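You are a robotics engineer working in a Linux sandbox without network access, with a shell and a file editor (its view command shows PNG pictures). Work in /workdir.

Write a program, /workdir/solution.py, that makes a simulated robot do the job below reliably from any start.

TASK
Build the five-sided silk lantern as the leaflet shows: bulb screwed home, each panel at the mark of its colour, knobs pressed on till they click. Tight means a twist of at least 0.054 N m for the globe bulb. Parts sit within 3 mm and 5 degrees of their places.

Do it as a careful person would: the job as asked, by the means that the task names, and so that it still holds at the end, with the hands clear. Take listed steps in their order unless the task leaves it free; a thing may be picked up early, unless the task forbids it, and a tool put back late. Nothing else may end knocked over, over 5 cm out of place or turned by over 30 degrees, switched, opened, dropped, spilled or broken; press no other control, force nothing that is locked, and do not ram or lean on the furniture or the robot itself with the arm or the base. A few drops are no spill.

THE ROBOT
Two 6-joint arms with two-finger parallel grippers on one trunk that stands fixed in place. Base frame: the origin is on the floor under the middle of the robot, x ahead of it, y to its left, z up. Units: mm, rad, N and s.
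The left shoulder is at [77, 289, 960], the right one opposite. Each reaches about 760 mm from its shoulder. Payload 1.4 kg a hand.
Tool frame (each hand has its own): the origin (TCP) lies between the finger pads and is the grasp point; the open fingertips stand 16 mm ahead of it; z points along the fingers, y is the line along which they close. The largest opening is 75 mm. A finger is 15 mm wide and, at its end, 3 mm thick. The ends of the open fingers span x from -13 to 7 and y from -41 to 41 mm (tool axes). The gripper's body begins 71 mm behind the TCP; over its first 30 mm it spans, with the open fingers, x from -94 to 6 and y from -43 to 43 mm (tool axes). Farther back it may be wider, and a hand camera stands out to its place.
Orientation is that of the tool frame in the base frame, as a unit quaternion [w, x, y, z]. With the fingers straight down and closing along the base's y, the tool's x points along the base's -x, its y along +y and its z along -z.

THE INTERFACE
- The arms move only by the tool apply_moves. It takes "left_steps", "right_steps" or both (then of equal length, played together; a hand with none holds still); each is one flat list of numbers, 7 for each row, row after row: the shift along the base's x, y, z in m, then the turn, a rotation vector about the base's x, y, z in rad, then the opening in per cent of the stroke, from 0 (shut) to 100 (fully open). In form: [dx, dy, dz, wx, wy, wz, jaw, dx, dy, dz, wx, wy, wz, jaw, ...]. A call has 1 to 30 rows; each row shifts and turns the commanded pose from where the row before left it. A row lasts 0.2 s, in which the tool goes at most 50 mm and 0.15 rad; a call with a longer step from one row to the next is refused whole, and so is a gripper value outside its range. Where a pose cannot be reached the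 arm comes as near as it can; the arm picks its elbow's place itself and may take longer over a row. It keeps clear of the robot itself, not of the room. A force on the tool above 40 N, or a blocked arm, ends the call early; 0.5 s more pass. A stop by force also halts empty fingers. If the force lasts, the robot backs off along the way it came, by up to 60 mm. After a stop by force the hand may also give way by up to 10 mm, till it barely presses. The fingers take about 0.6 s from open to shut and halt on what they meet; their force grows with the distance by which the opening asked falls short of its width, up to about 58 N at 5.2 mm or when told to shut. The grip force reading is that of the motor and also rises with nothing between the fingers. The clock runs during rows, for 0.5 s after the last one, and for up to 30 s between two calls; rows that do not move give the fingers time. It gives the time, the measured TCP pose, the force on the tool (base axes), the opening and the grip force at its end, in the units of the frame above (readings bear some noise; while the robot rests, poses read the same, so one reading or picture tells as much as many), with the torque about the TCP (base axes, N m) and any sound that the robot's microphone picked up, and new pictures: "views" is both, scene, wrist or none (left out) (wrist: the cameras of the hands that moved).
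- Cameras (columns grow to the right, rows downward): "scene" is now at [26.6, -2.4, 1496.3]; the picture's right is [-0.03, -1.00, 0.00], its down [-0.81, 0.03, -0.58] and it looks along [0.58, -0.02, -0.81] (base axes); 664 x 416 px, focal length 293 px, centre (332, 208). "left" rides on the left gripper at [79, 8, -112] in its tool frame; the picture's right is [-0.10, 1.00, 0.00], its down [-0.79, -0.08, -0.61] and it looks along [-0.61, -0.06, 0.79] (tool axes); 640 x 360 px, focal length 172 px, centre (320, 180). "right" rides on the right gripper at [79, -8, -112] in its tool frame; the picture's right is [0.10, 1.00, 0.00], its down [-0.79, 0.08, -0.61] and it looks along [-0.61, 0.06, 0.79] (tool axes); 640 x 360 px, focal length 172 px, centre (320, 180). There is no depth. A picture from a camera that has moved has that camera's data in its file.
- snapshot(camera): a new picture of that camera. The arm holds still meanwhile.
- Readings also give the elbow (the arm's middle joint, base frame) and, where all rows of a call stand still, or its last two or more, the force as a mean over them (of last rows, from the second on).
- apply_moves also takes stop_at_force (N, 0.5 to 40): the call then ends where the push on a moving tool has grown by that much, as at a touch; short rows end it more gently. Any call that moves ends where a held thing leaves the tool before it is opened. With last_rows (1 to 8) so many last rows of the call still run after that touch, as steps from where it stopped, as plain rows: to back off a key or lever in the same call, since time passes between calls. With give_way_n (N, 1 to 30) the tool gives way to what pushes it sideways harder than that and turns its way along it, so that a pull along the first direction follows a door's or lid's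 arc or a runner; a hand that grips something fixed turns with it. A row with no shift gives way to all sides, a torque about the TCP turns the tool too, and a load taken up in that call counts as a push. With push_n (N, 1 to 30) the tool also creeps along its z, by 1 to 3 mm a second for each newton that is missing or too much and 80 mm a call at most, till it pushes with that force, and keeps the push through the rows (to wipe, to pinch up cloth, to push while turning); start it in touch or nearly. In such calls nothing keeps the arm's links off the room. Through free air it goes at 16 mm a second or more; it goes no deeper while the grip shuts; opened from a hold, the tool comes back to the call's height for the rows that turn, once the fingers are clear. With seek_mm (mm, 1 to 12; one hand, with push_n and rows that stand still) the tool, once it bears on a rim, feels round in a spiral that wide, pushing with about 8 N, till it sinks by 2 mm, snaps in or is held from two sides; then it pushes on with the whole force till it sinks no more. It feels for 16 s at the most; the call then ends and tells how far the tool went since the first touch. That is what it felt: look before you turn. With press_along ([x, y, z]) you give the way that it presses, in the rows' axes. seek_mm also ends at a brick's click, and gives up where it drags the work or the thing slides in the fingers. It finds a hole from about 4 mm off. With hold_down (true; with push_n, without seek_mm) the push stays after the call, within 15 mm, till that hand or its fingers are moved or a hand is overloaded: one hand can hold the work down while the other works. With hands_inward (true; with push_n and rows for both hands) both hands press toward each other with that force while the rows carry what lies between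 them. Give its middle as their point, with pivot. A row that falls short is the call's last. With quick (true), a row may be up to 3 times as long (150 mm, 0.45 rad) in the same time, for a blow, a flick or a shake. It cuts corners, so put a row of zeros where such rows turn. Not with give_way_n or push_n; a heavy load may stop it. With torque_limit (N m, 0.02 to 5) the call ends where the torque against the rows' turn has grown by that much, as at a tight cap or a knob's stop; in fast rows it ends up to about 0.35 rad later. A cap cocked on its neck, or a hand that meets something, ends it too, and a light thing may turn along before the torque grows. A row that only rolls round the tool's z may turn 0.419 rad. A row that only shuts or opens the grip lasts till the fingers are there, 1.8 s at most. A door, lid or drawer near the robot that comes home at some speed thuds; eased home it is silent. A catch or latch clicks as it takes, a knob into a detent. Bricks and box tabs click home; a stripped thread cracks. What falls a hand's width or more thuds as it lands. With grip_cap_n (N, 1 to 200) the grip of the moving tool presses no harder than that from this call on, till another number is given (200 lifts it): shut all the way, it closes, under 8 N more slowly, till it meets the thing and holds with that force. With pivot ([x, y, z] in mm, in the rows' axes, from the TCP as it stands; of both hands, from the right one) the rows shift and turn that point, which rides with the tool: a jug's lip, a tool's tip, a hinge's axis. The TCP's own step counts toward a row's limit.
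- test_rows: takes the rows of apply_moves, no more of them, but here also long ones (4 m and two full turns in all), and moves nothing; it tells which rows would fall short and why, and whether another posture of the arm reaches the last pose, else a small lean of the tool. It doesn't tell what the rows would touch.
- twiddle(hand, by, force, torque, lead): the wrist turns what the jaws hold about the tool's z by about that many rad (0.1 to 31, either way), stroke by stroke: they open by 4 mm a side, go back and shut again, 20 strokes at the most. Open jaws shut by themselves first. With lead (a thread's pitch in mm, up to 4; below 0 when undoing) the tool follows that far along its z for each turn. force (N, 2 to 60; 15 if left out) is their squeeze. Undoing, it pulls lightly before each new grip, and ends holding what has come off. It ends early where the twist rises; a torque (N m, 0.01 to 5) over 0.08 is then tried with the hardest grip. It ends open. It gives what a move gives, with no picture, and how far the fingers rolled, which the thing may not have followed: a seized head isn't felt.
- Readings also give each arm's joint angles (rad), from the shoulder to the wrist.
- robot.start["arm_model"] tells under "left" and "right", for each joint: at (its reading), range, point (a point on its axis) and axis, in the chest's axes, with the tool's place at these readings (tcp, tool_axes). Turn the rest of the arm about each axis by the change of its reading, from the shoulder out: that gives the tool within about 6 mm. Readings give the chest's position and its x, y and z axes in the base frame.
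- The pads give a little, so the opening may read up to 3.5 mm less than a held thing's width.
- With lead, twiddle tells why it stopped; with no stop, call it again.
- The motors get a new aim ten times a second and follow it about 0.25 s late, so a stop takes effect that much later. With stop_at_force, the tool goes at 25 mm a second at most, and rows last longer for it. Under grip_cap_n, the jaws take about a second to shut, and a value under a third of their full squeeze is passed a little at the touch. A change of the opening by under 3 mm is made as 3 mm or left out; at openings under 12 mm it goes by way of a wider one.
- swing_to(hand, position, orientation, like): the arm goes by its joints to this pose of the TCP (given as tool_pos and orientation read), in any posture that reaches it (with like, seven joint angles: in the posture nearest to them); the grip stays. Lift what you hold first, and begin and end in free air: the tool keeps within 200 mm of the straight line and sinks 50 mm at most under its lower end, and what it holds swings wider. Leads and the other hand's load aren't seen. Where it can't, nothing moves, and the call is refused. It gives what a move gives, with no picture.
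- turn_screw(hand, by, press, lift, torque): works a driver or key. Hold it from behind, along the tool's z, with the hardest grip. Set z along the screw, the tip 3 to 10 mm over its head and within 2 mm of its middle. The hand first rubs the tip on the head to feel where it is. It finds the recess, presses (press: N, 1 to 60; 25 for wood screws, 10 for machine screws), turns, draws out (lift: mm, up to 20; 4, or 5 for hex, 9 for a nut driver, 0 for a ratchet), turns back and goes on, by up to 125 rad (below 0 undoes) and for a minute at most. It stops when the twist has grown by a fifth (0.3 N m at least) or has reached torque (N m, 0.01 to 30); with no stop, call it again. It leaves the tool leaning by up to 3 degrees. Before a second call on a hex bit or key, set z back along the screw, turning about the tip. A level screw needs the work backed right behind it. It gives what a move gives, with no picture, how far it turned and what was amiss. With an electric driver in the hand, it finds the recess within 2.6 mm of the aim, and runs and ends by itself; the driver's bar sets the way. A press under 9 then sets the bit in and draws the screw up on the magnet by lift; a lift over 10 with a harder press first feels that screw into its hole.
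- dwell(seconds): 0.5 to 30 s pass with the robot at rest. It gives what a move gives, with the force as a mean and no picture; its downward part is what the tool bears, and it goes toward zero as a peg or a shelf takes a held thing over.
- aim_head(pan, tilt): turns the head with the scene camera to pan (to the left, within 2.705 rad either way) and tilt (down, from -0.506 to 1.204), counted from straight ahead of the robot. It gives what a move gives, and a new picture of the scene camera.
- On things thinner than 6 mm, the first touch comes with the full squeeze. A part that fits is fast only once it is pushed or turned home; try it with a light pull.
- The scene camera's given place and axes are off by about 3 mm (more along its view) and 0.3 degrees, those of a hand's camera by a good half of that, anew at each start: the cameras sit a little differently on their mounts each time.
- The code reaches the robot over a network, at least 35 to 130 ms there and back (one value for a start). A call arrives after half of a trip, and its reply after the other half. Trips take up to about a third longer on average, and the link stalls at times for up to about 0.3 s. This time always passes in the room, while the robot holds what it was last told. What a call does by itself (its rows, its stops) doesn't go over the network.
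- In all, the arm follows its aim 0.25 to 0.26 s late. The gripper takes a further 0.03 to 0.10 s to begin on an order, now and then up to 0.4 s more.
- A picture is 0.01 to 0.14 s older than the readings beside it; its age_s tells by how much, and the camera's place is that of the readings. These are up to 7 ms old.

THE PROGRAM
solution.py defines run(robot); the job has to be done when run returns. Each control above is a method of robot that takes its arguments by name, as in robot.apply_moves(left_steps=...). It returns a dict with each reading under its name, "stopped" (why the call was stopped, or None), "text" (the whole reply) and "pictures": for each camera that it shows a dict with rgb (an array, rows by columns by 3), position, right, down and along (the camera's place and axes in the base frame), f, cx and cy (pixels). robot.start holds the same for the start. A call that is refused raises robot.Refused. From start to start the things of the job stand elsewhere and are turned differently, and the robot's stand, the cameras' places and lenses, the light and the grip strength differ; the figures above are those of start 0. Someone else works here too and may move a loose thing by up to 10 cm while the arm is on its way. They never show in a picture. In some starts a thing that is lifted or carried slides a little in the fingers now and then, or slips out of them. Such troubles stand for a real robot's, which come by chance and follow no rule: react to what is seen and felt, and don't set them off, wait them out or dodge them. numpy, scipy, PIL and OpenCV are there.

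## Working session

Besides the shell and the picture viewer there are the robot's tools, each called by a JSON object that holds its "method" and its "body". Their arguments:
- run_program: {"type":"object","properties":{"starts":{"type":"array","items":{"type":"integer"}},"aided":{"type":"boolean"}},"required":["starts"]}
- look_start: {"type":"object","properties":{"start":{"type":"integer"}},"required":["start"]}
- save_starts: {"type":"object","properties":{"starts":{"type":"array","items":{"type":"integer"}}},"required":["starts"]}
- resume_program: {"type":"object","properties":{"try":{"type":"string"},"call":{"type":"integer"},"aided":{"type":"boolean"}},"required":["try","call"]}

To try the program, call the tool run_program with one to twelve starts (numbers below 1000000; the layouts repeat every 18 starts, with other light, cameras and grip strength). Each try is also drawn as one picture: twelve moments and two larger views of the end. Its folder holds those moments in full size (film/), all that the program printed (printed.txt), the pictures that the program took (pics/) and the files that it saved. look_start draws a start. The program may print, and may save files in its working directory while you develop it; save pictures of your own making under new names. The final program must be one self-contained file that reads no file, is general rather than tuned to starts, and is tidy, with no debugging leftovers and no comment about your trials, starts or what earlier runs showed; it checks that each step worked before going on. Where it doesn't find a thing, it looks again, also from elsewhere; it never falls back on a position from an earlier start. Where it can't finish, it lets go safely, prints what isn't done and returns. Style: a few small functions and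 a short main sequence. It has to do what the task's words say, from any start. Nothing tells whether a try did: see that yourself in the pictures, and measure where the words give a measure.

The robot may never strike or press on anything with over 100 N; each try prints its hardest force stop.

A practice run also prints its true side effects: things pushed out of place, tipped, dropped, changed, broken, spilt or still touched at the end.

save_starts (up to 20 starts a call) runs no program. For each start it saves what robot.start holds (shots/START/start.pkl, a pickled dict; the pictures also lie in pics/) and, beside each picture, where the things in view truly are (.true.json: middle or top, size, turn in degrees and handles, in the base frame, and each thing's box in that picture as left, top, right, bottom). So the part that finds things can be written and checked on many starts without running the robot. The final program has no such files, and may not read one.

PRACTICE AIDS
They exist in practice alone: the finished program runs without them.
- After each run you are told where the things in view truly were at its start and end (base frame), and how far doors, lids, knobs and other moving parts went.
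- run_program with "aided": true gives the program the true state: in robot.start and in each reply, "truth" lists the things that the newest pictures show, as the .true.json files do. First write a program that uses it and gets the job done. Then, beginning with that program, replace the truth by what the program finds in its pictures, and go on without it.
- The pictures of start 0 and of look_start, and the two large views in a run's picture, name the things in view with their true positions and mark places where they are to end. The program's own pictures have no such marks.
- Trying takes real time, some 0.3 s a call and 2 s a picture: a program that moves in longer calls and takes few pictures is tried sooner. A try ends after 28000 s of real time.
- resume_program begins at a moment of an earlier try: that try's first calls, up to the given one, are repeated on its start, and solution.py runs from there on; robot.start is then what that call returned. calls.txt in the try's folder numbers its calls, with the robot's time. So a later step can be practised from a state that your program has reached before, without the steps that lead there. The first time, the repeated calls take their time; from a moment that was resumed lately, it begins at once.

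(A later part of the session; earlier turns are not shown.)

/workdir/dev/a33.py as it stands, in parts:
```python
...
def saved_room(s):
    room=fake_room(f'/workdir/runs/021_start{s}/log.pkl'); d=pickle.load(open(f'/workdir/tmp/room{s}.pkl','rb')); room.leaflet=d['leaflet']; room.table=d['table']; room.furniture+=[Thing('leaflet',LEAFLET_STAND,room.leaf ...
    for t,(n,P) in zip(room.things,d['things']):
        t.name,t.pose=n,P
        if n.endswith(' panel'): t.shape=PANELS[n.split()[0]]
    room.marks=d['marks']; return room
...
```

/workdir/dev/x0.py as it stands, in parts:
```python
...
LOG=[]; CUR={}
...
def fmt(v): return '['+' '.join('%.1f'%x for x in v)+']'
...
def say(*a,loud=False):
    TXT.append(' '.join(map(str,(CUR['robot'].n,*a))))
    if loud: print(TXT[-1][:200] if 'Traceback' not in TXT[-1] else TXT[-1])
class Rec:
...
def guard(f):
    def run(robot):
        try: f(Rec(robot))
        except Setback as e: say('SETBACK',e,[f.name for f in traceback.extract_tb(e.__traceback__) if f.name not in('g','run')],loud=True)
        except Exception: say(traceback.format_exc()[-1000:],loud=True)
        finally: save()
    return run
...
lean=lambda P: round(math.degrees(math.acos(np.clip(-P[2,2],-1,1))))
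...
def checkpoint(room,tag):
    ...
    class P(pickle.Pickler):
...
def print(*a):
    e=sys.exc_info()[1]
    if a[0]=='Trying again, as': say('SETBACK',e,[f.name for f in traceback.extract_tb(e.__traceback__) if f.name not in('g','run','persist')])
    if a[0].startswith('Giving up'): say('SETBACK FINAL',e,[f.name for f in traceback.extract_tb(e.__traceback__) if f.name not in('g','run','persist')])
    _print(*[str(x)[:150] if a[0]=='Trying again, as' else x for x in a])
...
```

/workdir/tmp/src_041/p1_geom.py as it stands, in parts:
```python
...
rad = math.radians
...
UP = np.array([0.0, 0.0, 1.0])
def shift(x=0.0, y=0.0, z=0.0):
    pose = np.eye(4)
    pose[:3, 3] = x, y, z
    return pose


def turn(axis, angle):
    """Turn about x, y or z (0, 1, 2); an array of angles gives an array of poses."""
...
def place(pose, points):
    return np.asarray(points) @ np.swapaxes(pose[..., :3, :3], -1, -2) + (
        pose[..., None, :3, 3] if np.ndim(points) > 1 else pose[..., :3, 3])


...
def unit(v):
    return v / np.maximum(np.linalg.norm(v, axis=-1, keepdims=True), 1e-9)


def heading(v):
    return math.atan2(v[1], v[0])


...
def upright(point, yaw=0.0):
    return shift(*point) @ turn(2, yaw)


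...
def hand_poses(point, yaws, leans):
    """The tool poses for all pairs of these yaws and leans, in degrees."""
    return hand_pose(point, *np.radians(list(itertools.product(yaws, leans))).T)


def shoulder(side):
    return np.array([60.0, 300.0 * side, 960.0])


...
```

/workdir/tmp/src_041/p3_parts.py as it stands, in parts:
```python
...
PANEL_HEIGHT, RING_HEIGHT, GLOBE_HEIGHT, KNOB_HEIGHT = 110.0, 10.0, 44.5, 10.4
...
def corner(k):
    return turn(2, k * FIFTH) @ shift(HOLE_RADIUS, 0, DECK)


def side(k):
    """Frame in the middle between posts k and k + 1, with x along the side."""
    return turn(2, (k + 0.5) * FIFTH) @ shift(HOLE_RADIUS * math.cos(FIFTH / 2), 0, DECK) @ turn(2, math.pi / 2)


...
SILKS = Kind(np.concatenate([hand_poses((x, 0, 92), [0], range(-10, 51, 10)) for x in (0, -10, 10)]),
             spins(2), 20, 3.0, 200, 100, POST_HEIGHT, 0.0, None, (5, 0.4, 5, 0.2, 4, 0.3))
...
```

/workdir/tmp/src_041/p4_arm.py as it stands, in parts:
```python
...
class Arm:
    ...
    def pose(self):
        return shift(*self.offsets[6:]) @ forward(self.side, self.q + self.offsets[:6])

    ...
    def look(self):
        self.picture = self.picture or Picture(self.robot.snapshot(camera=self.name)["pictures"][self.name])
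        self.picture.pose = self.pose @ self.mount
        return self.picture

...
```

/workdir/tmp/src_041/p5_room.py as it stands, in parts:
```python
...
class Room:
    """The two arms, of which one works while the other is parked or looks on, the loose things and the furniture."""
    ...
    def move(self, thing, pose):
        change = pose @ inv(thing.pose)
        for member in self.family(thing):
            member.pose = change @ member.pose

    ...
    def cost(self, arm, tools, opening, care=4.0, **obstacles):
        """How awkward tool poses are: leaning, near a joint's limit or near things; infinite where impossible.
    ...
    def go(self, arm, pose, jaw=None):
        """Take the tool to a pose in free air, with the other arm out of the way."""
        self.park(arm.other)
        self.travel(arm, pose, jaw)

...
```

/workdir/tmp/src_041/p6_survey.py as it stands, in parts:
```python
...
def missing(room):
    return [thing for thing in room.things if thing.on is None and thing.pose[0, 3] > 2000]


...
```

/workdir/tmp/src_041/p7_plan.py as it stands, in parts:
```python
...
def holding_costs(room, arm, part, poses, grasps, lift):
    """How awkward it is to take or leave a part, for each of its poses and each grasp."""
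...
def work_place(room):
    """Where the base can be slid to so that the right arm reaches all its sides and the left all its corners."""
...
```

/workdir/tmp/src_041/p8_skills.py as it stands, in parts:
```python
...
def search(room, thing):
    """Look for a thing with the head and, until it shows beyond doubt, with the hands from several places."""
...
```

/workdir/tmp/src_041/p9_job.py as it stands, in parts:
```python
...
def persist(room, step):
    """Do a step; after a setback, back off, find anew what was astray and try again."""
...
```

```bash
cd /workdir/dev; cat a79.py a78.py a33.py; cat ov.py; cat util.py | head -80; OMP_NUM_THREADS=1 python a79.py 17 4 1 && ls ../tmp/*.png | head -30
```

```text
from a33 import *
# top views of layouts with the work place
ims=[]
for s in map(int,sys.argv[1:]):
    room=saved_room(s); P=work_place(room); im=np.full((330,480,3),255,np.uint8)
    px=lambda p: np.c_[(600-p[:,1])*.4,(800-p[:,0])*.45*.89].astype(np.int32)
    def draw(shape,pose,col,th=1): cv2.polylines(im,[cv2.convexHull(px(place(pose,np.array(shape.corners))))],True,col,th)
    for t in room.things+room.furniture[:1]: draw(t.shape,t.pose,(0,0,0))
    draw(BASE,P,(0,0,255),2)
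    cv2.polylines(im,[px(place(room.table,np.array([[360,0,0],[0,0,0],[0,-960,0],[360,-960,0],[360,-495,0],[700,-495,0]])))],False,(0,150,0))
    cv2.polylines(im,[px(np.array([[160,430],[160,-430]]))],False,(255,0,0))
    for sd in(-1,1): cv2.circle(im,tuple(px(shoulder(sd)[None])[0]),int(465*.4),(200,200,200))
    cv2.putText(im,str(s),(5,20),0,.7,(0,0,0)); ims.append(im)
sheet(ims,3)
from a33 import *
np.set_printoptions(precision=0)
for s in map(int,sys.argv[1:]):
    room=saved_room(s); P=work_place(room)
    print(s,'base',room.base.pose[:2,3],'->',P[:2,3],crowds(room,P),*[k.pose[:2,3] for k in room.knobs])
from util import *
import util
class Fake:
    Refused=Exception
    def __init__(s,f):
        s.L=pickle.load(open(f,'rb')); s.start=s.L[0]; s.r=next(r for r in s.L if r['call']=='aim_head')
    def aim_head(s,**k): return s.r
def fake_room(f):
    room=Room(Fake(f)); room.parked={'left','right'}; return room
def saved_room(s):
    room=fake_room(f'/workdir/runs/021_start{s}/log.pkl'); d=pickle.load(open(f'/workdir/tmp/room{s}.pkl','rb')); room.leaflet=d['leaflet']; room.table=d['table']; room.furniture+=[Thing('leaflet',LEAFLET_STAND,room.leaflet),Thing("furniture", furniture_shape(), room.table)]; stock(room)
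    for t,(n,P) in zip(room.things,d['things']):
        t.name,t.pose=n,P
        if n.endswith(' panel'): t.shape=PANELS[n.split()[0]]
    room.marks=d['marks']; return room
if __name__=='__main__':
  ims=[]; _bf=util.best_fit
  def bf(*a,**k):
    f=_bf(*a,**k); sh.append('%.2f'%(f[0])); return f
  util.best_fit=bf
  for s in map(int,sys.argv[2:]):
    room=fake_room(glob.glob(f'/workdir/runs/{int(sys.argv[1]):03d}_start{s}/log.pkl')[0]); t=time.time(); sh=[]; survey(room); T=room.robot.r['truth']
    room.leaflet=room.furniture[1].pose; pickle.dump(dict(leaflet=room.leaflet,table=room.table,things=[(t.name,t.pose) for t in room.things],marks=room.marks),open(f'/workdir/tmp/room{s}.pkl','wb'))
    out=[]
    for th in room.things:
        c={'base':[10.13,0,30],'ring':[0,0,5],'bulb':[0,0,32.5],'post':[0,0,58],'knob':[0,0,10]}.get(th.name,[0,0,55])
        key=th.name.split()[0] if 'rack' not in th.name else 'xx'; tt=[x for x in T if key in x['name'] and (key!='bulb' or 'globe' in x['name'])]
        if tt and key not in('post','knob','ring'):
            d=min(np.linalg.norm(place(th.pose@r,np.array(c,float))[:2]-x['centre'][:2]) for x in tt for r in (spins(5) if key=='base' else spins(1))); out.append('%s%.0f'%(key[0:2],d))
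    tb=truth_base([x for x in T if 'base' in x['name']][0]); k0=round((heading(tb[:3,0])-heading(room.base.pose[:3,0]))/FIFTH)
    print(s,' '.join(sh),'|',' '.join(out),''.join(room.marks[(k+k0)%5][0] for k in range(5)),'%.0fs'%(time.time()-t))
    p=Picture(room.robot.r['pictures']['scene']); c=p.pixels(place(room.leaflet,np.array([-180.,-200,0])))
    ims.append(overlay(p,[(th.shape,th.pose,room.solids(th)) for th in room.things],2,(c[0]-130,c[1]-70,c[0]+130,c[1]+90),rad=4))
  sheet(ims,3,'/workdir/tmp/a%s.png'%sys.argv[2])
from util import *
# ov.py run[:start] cols scale box|- call[n|e]...   n: no overlay, e: expected too
Lg=load(sys.argv[1]); box=None if sys.argv[4]=='-' else [int(x) for x in sys.argv[4].split(',')]; sc=int(sys.argv[3]); ims=[]
for c in sys.argv[5:]:
    r=[r for r in Lg if r.get('n',0)<=int(c.rstrip('ne')) and r['pictures']][-1]; rgb=cv2.imdecode(list(r['pictures'].values())[0]['rgb'],1)
    im=cv2.resize((255*(rgb[:,:,::-1]/255.)**.75).astype(np.uint8),None,fx=sc,fy=sc,interpolation=cv2.INTER_CUBIC)
    for k,(n,px,ex) in enumerate(r.get('fits',[]) if 'n' not in c else []):
        for P,col in ([(ex,(255,255,255))] if 'e' in c else [])+[(px,[(0,255,0),(0,0,255),(255,255,0),(255,0,255)][k%4])]:
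            for u in P:
                if np.all(np.abs(u)<5000): cv2.circle(im,tuple(((u+.5)*sc*8-4).astype(int)),6,col,-1,cv2.LINE_AA,3)
    if box: im=im[box[1]*sc:box[3]*sc,box[0]*sc:box[2]*sc].copy()
    cv2.putText(im,str(r['n']),(5,15),0,.5,(0,255,255)); ims.append(im)
sheet(ims,int(sys.argv[2]))
import sys,glob,pickle,os,json,time
_src=''.join(open(f).read() for f in sorted(glob.glob('/workdir/src/p*.py')))
exec(compile(_src,'src','exec'))
np.set_printoptions(precision=2,suppress=True,linewidth=180)
def overlay(pic,items,sc=3,box=None,gamma=0.7,rad=6):
    im=cv2.resize((255*(pic.rgb[:,:,::-1]/255.)**gamma).astype(np.uint8),None,fx=sc,fy=sc,interpolation=cv2.INTER_CUBIC)
    for k,P in enumerate(items):
        if isinstance(P,tuple): P=P[0].outline(P[1],pic.eye,P[2] if len(P)>2 else ())[0]
        for u in pic.pixels(np.array(P,float).reshape(-1,3)):
            if np.all(np.abs(u)<5000): cv2.circle(im,tuple(((u+.5)*sc*8-4).astype(int)),rad,[(0,255,0),(0,0,255),(255,255,0),(255,0,255)][k%4],-1,cv2.LINE_AA,3)
    if box is not None: box=[int(max(b,0)) for b in box]; im=im[box[1]*sc:box[3]*sc,box[0]*sc:box[2]*sc]
    return im
def sheet(ims,cols,name='/workdir/tmp/a.png'):
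    H=max(i.shape[0] for i in ims); W=max(i.shape[1] for i in ims); rows=(len(ims)+cols-1)//cols
    g=np.zeros((rows*H,cols*W,3),np.uint8)
    for k,i in enumerate(ims): g[k//cols*H:k//cols*H+i.shape[0],k%cols*W:k%cols*W+i.shape[1]]=i
    cv2.imwrite(name,g)
def load(n):
    n,_,s=str(n).partition(':'); return pickle.load(open(glob.glob(f'/workdir/runs/{int(n):03d}_start{s or "*"}/log.pkl')[0],'rb'))
def truth_base(t): return upright(t['centre'],rad(t['yaw']+90))@shift(-10.13,0,-30)
def shots(n):
    out=[]
    last={}
    for r in load(n):
        last.update({k:v for k,v in r.items() if k.endswith('opening')})
        if 'cam' in r:
            p=Picture(r['pictures'][r['arm']]); p.pose=r['cam']; p.r=r; p.tool=r['tool']; p.occ=gripper_shape(last[r['arm']+'_opening']).solids(r['tool'],1.0); out.append(p)
    return out
def fitparams(fn,par,views,free,reaches=(3,2,1.5,1.5,1.2,1.2),sig=(3,3,3,2,2,2),verbose=True):
    """views: list of [pic, pose, others]; poses are refitted (weak prior); par dict; free names"""
    n=len(free); exp=[v[1].copy() for v in views]
    for reach in reaches:
        H=np.eye(n)*1e-2; g=np.zeros(n); keepers=[]; tot=0; ok=0; ss=0
        S=fn(**par); Sd=[fn(**{**par,k:par[k]+1e-3}) for k in free]
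        for v,e in zip(views,exp):
            pic,P,oth=v; pts,tan,lay=S.outline(P,pic.eye,oth); px,nr=pic.outward(pts,tan); keep=pic.contains(px)
            D=[]
            for s in Sd:
                p2=s.outline(P,pic.eye,oth)[0]
                if len(p2)!=len(pts):
                    from scipy.spatial import cKDTree; p2=p2[cKDTree(p2).query(pts)[1]]
                D.append((((pic.pixels(p2)-px)*nr).sum(1)/1e-3).clip(-20,20))
            D=np.array(D).T[keep]
            f=Fit.__new__(Fit); f.pose=P; A,gap,ql=f.measure(pic,oth,S,reach); A=A[:,:6]
            w=(ql>0.08)/(1+(gap/(0.4*reach))**2)**2/0.25
            pr=np.linalg.inv(spread(sig)); Hpp=A.T*w@A+pr; bp=A.T@(w*gap)+pr@twist_to(P,e); Hpd=A.T*w@D
            Hi=np.linalg.inv(Hpp); H+=D.T*w@D-Hpd.T@Hi@Hpd; g+=D.T@(w*gap)-Hpd.T@Hi@bp; keepers.append((Hi,bp,Hpd))
            good=(ql>0.08)&(np.abs(gap)<0.6); tot+=len(gap); ok+=good.sum(); ss+=(gap[good]**2).sum()
        d=np.linalg.solve(H,g)
        for k,x in zip(free,d): par[k]+=x
        for v,(Hi,bp,Hpd) in zip(views,keepers): v[1]=nudged(v[1],Hi@(bp-Hpd@d))
    if verbose: print({k:(round(float(par[k]),2),round(float(s),2)) for k,s in zip(free,np.sqrt(np.diag(np.linalg.inv(H))))},ok,tot,round((ss/max(ok,1))**.5,2))
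    return par
def probe(pic,pts):
    px=pic.pixels(np.array(pts,float)).round().astype(int); return np.array(tones(cv2.blur(pic.rgb,(3,3))[px[:,1],px[:,0]])).T

def picture_of(r,cam=None):
    d=dict(list(r['pictures'].values())[0]); d['rgb']=cv2.imdecode(d['rgb'],1); p=Picture(d)
    if cam is not None: p.pose=cam
    return p
def cases(run,key=''):
    for r in load(run):
        for c in r.get('refit',[]):
            if key in c['tag']:
                get=lambda n: globals()[n] if isinstance(n,str) else globals()[n[0]][n[1]]
                yield dict(c,n=r['n'],pic=picture_of(r,c['cam']),shape=Group(*[(get(n),at) for n,at in c['members']]),others=[o.astype(float) for o in c['others']],truth=r.get('truth'))
if os.path.exists('/workdir/tmp/a.png'): os.remove('/workdir/tmp/a.png')
def ck_room(run,tag):
    import io,zlib,base64
    L=load(run); st=[r['ck'][tag] for r in L if tag in r.get('ck',{})][-1]
    named={k:v for k,v in globals().items() if isinstance(v,(Shape,Kind))}; named.update({('PANELS',c):s for c,s in PANELS.items()}); named.update(robot=None,reply=None,none=None)
    class U(pickle.Unpickler):
        def persistent_load(s,k): return globals()[k[1]] if k[0]=='class' else named[k]
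    return U(io.BytesIO(zlib.decompress(base64.b85decode(st[1])))).load()
../tmp/a.png
../tmp/a0.png
../tmp/a9.png
../tmp/all0.png
../tmp/all1.png
../tmp/b.png
```

View /workdir/tmp/a.png

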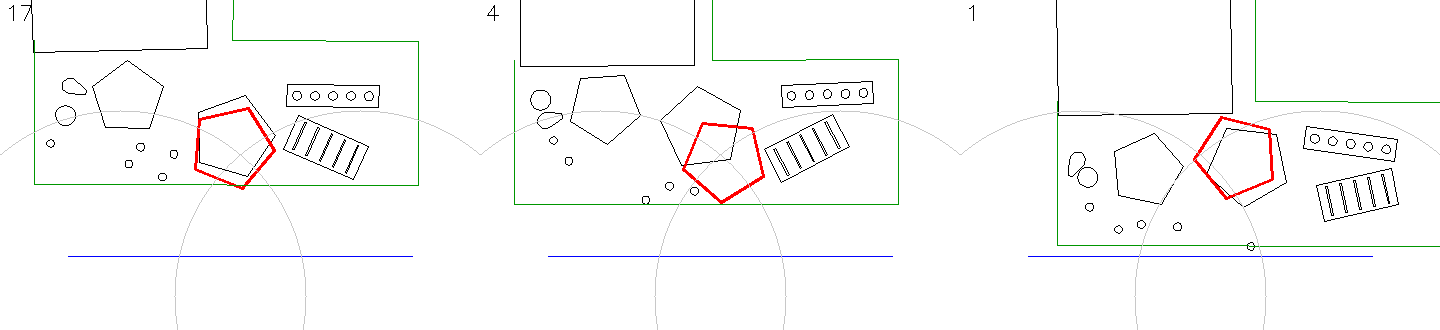

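{"method": "look_start", "body": {"start": 17}}

```text
time: 0.0
left_tool_pos: [295.9, 153.6, 1027.6]
left_orientation: [-0.003, 0.003, 1.0, -0.006]
left_wrist_force: [0.1, 0.1, 0.3]
left_wrist_torque: [-0.01, 0.0, -0.02]
left_opening: 75.0
left_grip_force: 0.1
left_joint angles: [0.476, 0.183, 0.0, 1.436, 1.522, 1.559, 0.469]
left_elbow: [120.9, 269.0, 1219.9]
right_tool_pos: [277.3, -442.0, 965.2]
right_orientation: [-0.007, 0.004, 1.0, 0.001]
right_wrist_force: [0.0, -0.6, 0.6]
right_wrist_torque: [0.02, 0.03, 0.0]
right_opening: 75.0
right_grip_force: 0.1
right_joint angles: [-0.496, 0.11, 0.0, 1.77, 1.274, 1.576, -0.487]
right_elbow: [103.2, -323.0, 1222.0]
chest position: [0.3, -0.1, 959.9]
chest axes: [[1.0, 0.0, 0.0], [0.0, 1.0, 0.0], [0.0, 0.0, 1.0]]
head pan, tilt: [0.293, 1.148]
pictures: runs/043_start17/pics/000_scene.png, runs/043_start17/pics/000_right.png, runs/043_start17/pics/000_left.png
```

View /workdir/runs/043_start17/pics/000_scene.png

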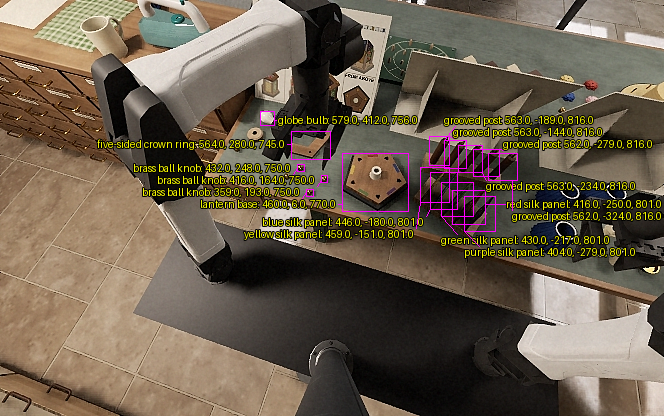

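```bash
cd /workdir/dev; OMP_NUM_THREADS=1 python a78.py $(seq 0 17); cat dryall.sh; OMP_NUM_THREADS=1 python dry.py 17 4 1
```

```text
0 base [538. -43.] -> [ 432. -100.] False [357. 332.] [464. 225.] [458. 172.] [380. 137.] [362.  31.]
1 base [ 386. -119.] -> [408. -92.] False [283. 276.] [ 185. -128.] [233.  56.] [239. 147.] [227. 203.]
2 base [ 388. -173.] -> [ 344. -148.] False [323. -28.] [338.  27.] [281.  41.] [327. 240.] [314. 146.]
3 base [ 339. -151.] -> [ 328. -132.] False [193. 256.] [255.  10.] [205.  63.] [265. 196.] [259. 110.]
4 base [479.  45.] -> [400. -12.] False [398. 378.] [323.  64.] [449. 416.] [300. 185.] [335. 126.]
5 base [ 394. -104.] -> [ 352. -116.] False [272.  34.] [343.  52.] [312. 216.] [345. 112.] [277.  98.]
6 base [ 332. -131.] -> [ 332. -131.] False [237. 283.] [293. 180.] [265.  60.] [208. 137.] [223.  35.]
7 base [469. -82.] -> [ 384. -100.] False [306. 258.] [350. 256.] [350. 165.] [390. 172.] [329. 111.]
8 base [386. -97.] -> [ 320. -188.] False [255. -87.] [253. -24.] [246. 216.] [246.  74.] [242. 154.]
9 base [440. -29.] -> [392. -92.] False [384. 134.] [320. 386.] [376. 384.] [377. 227.] [322. 115.]
10 base [438. -10.] -> [336. -52.] False [332. 138.] [322. 255.] [260. 185.] [310.  80.] [278. 327.]
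11 base [ 484. -123.] -> [ 392. -148.] False [329. -58.] [371.   7.] [351. 141.] [336. 305.] [351.  74.]
12 base [346.  70.] -> [280.  36.] False [218. 345.] [244. 464.] [239. 245.] [201. 141.] [190. 235.]
13 base [ 330. -141.] -> [ 328. -132.] False [209. 304.] [226.  91.] [274.  64.] [256.  17.] [242. 136.]
14 base [ 432. -100.] -> [ 352. -116.] False [361. 336.] [292. 237.] [299.  66.] [329. 123.] [249.  64.]
15 base [401.  -7.] -> [328. -84.] False [297. 210.] [302. 263.] [270. 370.] [226. 223.] [200.  80.]
16 base [421. -34.] -> [392. -92.] False [395. 289.] [395. 187.] [325. 243.] [374. 129.] [332. 140.]
17 base [459.  17.] -> [432.  20.] False [441. 473.] [415. 165.] [390. 277.] [432. 248.] [358. 194.]
export OMP_NUM_THREADS=1; cd /workdir/dev
(python dry.py 0 1 2 3 4 5 6 7 8 > ../tmp/d1.txt 2>&1 &  python dry.py 9 10 11 12 13 14 15 16 17 > ../tmp/d2.txt 2>&1; wait); cat ../tmp/d1.txt ../tmp/d2.txt | sed -E 's/ [a-z]{2}:[lr]0\.[0-9]\([0-9>]*\)/./g' | cut -c1-520
17 bu:l1.3(17>80) screw:r10/80 po:r0.8(30>30) po:r0.5(30>30) po:r1.0(40>40) po:r0.4(20>20) po:r0.4(20>20) po:r0.2(20>20) ye:l1.5(50>50) bl:r0.4(20>20) gr:r0.4(20>20) !!no grasp takes the red panel to its place ['set_panel', 'build_in', 'bring', 'next_move'] calls 180 8s
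4 bu:l1.6(30>80) screw:r0/80 po:r0.5(20>20) po:r0.6(30>30) po:r0.5(20>20) po:r0.5(30>30) po:r0.4(20>20) po:r0.3(20>20) ye:r1.3(20>20) bl:r1.5(50>50) gr:r0.4(20>20) re:r0.4(20>20) pu:r0.6(30>30) ri:l0.2(10>10) kn:l0.6(10>10) kn:l0.6(10>10) kn:r0.9(20>20) kn:r1.0(20>20) kn:l1.9(40>40) calls 259 14s
1 bu:l0.7(24>50) screw:r0/80 po:r0.5(20>20) po:r0.3(20>20) po:r0.2(10>10) po:r0.4(20>20) po:r0.2(10>10) po:r0.1(10>10) ye:r0.8(30>30) bl:r0.9(30>30) gr:r1.5(30>30) re:r0.3(10>10) pu:r0.4(20>20) ri:r0.2(10>10) kn:l0.9(20>20) kn:l1.2(20>20) kn:r0.9(10>10) kn:r0.9(10>10) kn:l1.2(20>20) [3,3s] kn:r1.4(20>20) calls 263 19s
```

```bash
cd /workdir/dev; cat > a81.py <<'E'
from a33 import *
np.set_printoptions(precision=1)
s=int(sys.argv[1]); room=saved_room(s); P=work_place(room); pts=[P[:3,3]]+[np.array([*map(float,a.split(',')),740]) for a in sys.argv[2:]]
for p,k in zip(room.posts,range(5)): p.on=room.base; p.pose=room.base.pose@corner(k)
part=room.panels[0]
print('pick', *[(a.name[0],[round(holding_costs(room,a,p,p.pose@SILKS.turns,SILKS.grasps,100).min(),1) for p in room.panels]) for a in room.arms])
for pt in pts:
  print(pt,np.linalg.norm(pt[:2]-shoulder(-1)[:2]),np.linalg.norm(pt[:2]-shoulder(1)[:2]))
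  for ang in range(-36,36,6):
    room.move(room.base,upright(pt,heading(shoulder(-1)-pt)+rad(ang)))
    print(ang,*[np.array([holding_costs(room,a,part,room.base.pose@side(k)@SILKS.turns,SILKS.grasps,120).min() for k in range(5)]) for a in room.arms[::-1]])
E
OMP_NUM_THREADS=1 python a81.py 17 405,10 | sed 's/np.float64//g'
```

```text
pick ('l', [(0.5), (0.5), (0.8), (inf), (inf)]) ('r', [(0.1), (0.1), (0.1), (0.0), (0.0)])
[432.  20. 740.] 490.69746280167374 465.6006872847161
-36 [inf 0.3 1.6 1.6 0.3] [0.3 1.1 0.5 0.3 inf]
-30 [inf 0.3 inf 1.  0.3] [0.3 inf 0.5 0.3 1. ]
-24 [1.3 0.3 inf 0.6 0.3] [0.3 inf 0.4 0.3 0.4]
-18 [0.6 0.3 inf 0.5 0.3] [0.3 inf 0.3 0.3 0.3]
-12 [0.4 0.3 inf 0.5 0.3] [0.3 inf 0.3 0.3 0.3]
-6 [0.3 0.3 inf 0.5 0.3] [0.3 inf 0.3 0.3 0.3]
0 [0.3 0.3 inf 0.3 0.3] [0.3 inf 0.3 0.3 0.3]
6 [0.3 0.5 inf 0.3 0.3] [0.3 inf 0.3 0.3 0.3]
12 [0.3 0.5 inf 0.3 0.4] [0.3 inf 0.3 0.4 0.3]
18 [0.3 0.5 inf 0.3 0.6] [0.5 inf 0.3 0.8 0.3]
24 [0.3 0.6 inf 0.3 1.3] [0.5 1.2 0.3 2.8 0.3]
30 [0.3 1.  inf 0.3 inf] [1.  1.  0.3 inf 0.3]
[405.  10. 740.] 463.8156961552724 450.6939094329987
-36 [inf 0.3 1.  1.  0.3] [0.3 1.1 0.4 0.3 1.1]
-30 [2.8 0.3 1.  0.5 0.3] [0.3 inf 0.3 0.3 0.4]
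-24 [0.8 0.3 inf 0.5 0.3] [0.3 inf 0.3 0.3 0.3]
-18 [0.4 0.3 inf 0.3 0.3] [0.3 inf 0.3 0.3 0.3]
-12 [0.3 0.3 inf 0.3 0.3] [0.3 inf 0.3 0.3 0.3]
-6 [0.3 0.3 inf 0.3 0.3] [0.3 inf 0.3 0.3 0.3]
0 [0.3 0.3 inf 0.3 0.3] [0.3 inf 0.3 0.3 0.3]
6 [0.3 0.3 inf 0.3 0.3] [0.3 inf 0.3 0.3 0.3]
12 [0.3 0.3 inf 0.3 0.3] [0.3 2.4 0.3 0.5 0.3]
18 [0.3 0.3 inf 0.3 0.4] [0.5 1.  0.3 1.2 0.3]
24 [0.3 0.5 inf 0.3 0.8] [0.5 0.6 0.3 inf 0.3]
30 [0.3 0.5 1.  0.3 2.8] [1.  0.5 0.3 3.  0.3]
```

```bash
cd /workdir/dev; cp -r ../src ../tmp/src_042; cat mk.sh; cat > e21.py <<'E'
def exp(robot):
    room=Room(robot)
    for f in (survey,get_bearings): persist(room,f)
    bulb=room.bulb
    if bulb in missing(room): search(room,bulb)
    globe = place(bulb.pose, GLOBE_HEIGHT * UP)
    arm = min(room.arms, key=lambda arm: np.linalg.norm(globe - shoulder(arm.side)))
    tools = (hand_poses(globe, range(0,360,15), range(0,41,10))[:, None] @ turn(2, np.radians(range(-100,101,25))) @ shift(-40, 0, -70)).reshape(-1,4,4)
    steep = unit(place(tools, arm.mount[:3,3]) - globe)[..., 2]
    costs = room.cost(arm, tools, arm.opening, 15.0) + 5 * (1 - steep)
    k=costs.argmin(); say('view',fmt(globe),'cost %.2f'%costs[k],'zenith %.0f'%np.degrees(np.arccos(steep[k])),'lean',lean(tools[k]),loud=True)
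    room.go(arm,tools[k]); arm.look(); n=robot.n
    LOG[-1]['cam']=arm.look().pose.copy(); LOG[-1]['sizeup']=arm.name
    checkpoint(room,'v')
run=guard(exp)
E
./mk.sh e21
```

```text
#!/bin/bash
# mk.sh eN [run tag]
cd /workdir; cat src/p*.py dev/x0.py dev/$1.py > solution.py
if [ -n "$2" ]; then python - "$2" "$3" >> solution.py <<'PY'
import sys,pickle,glob
n,_,st=sys.argv[1].partition(':')
for r in pickle.load(open(glob.glob(f'/workdir/runs/{int(n):03d}_start{st or "*"}/log.pkl')[0],'rb')):
    if sys.argv[2] in r.get('ck',{}): s=r['ck'][sys.argv[2]]
print('STATE=',repr(s)); print('resume at call',s[0],file=sys.stderr)
PY
fi
python -c "import ast;ast.parse(open('solution.py').read())"
```

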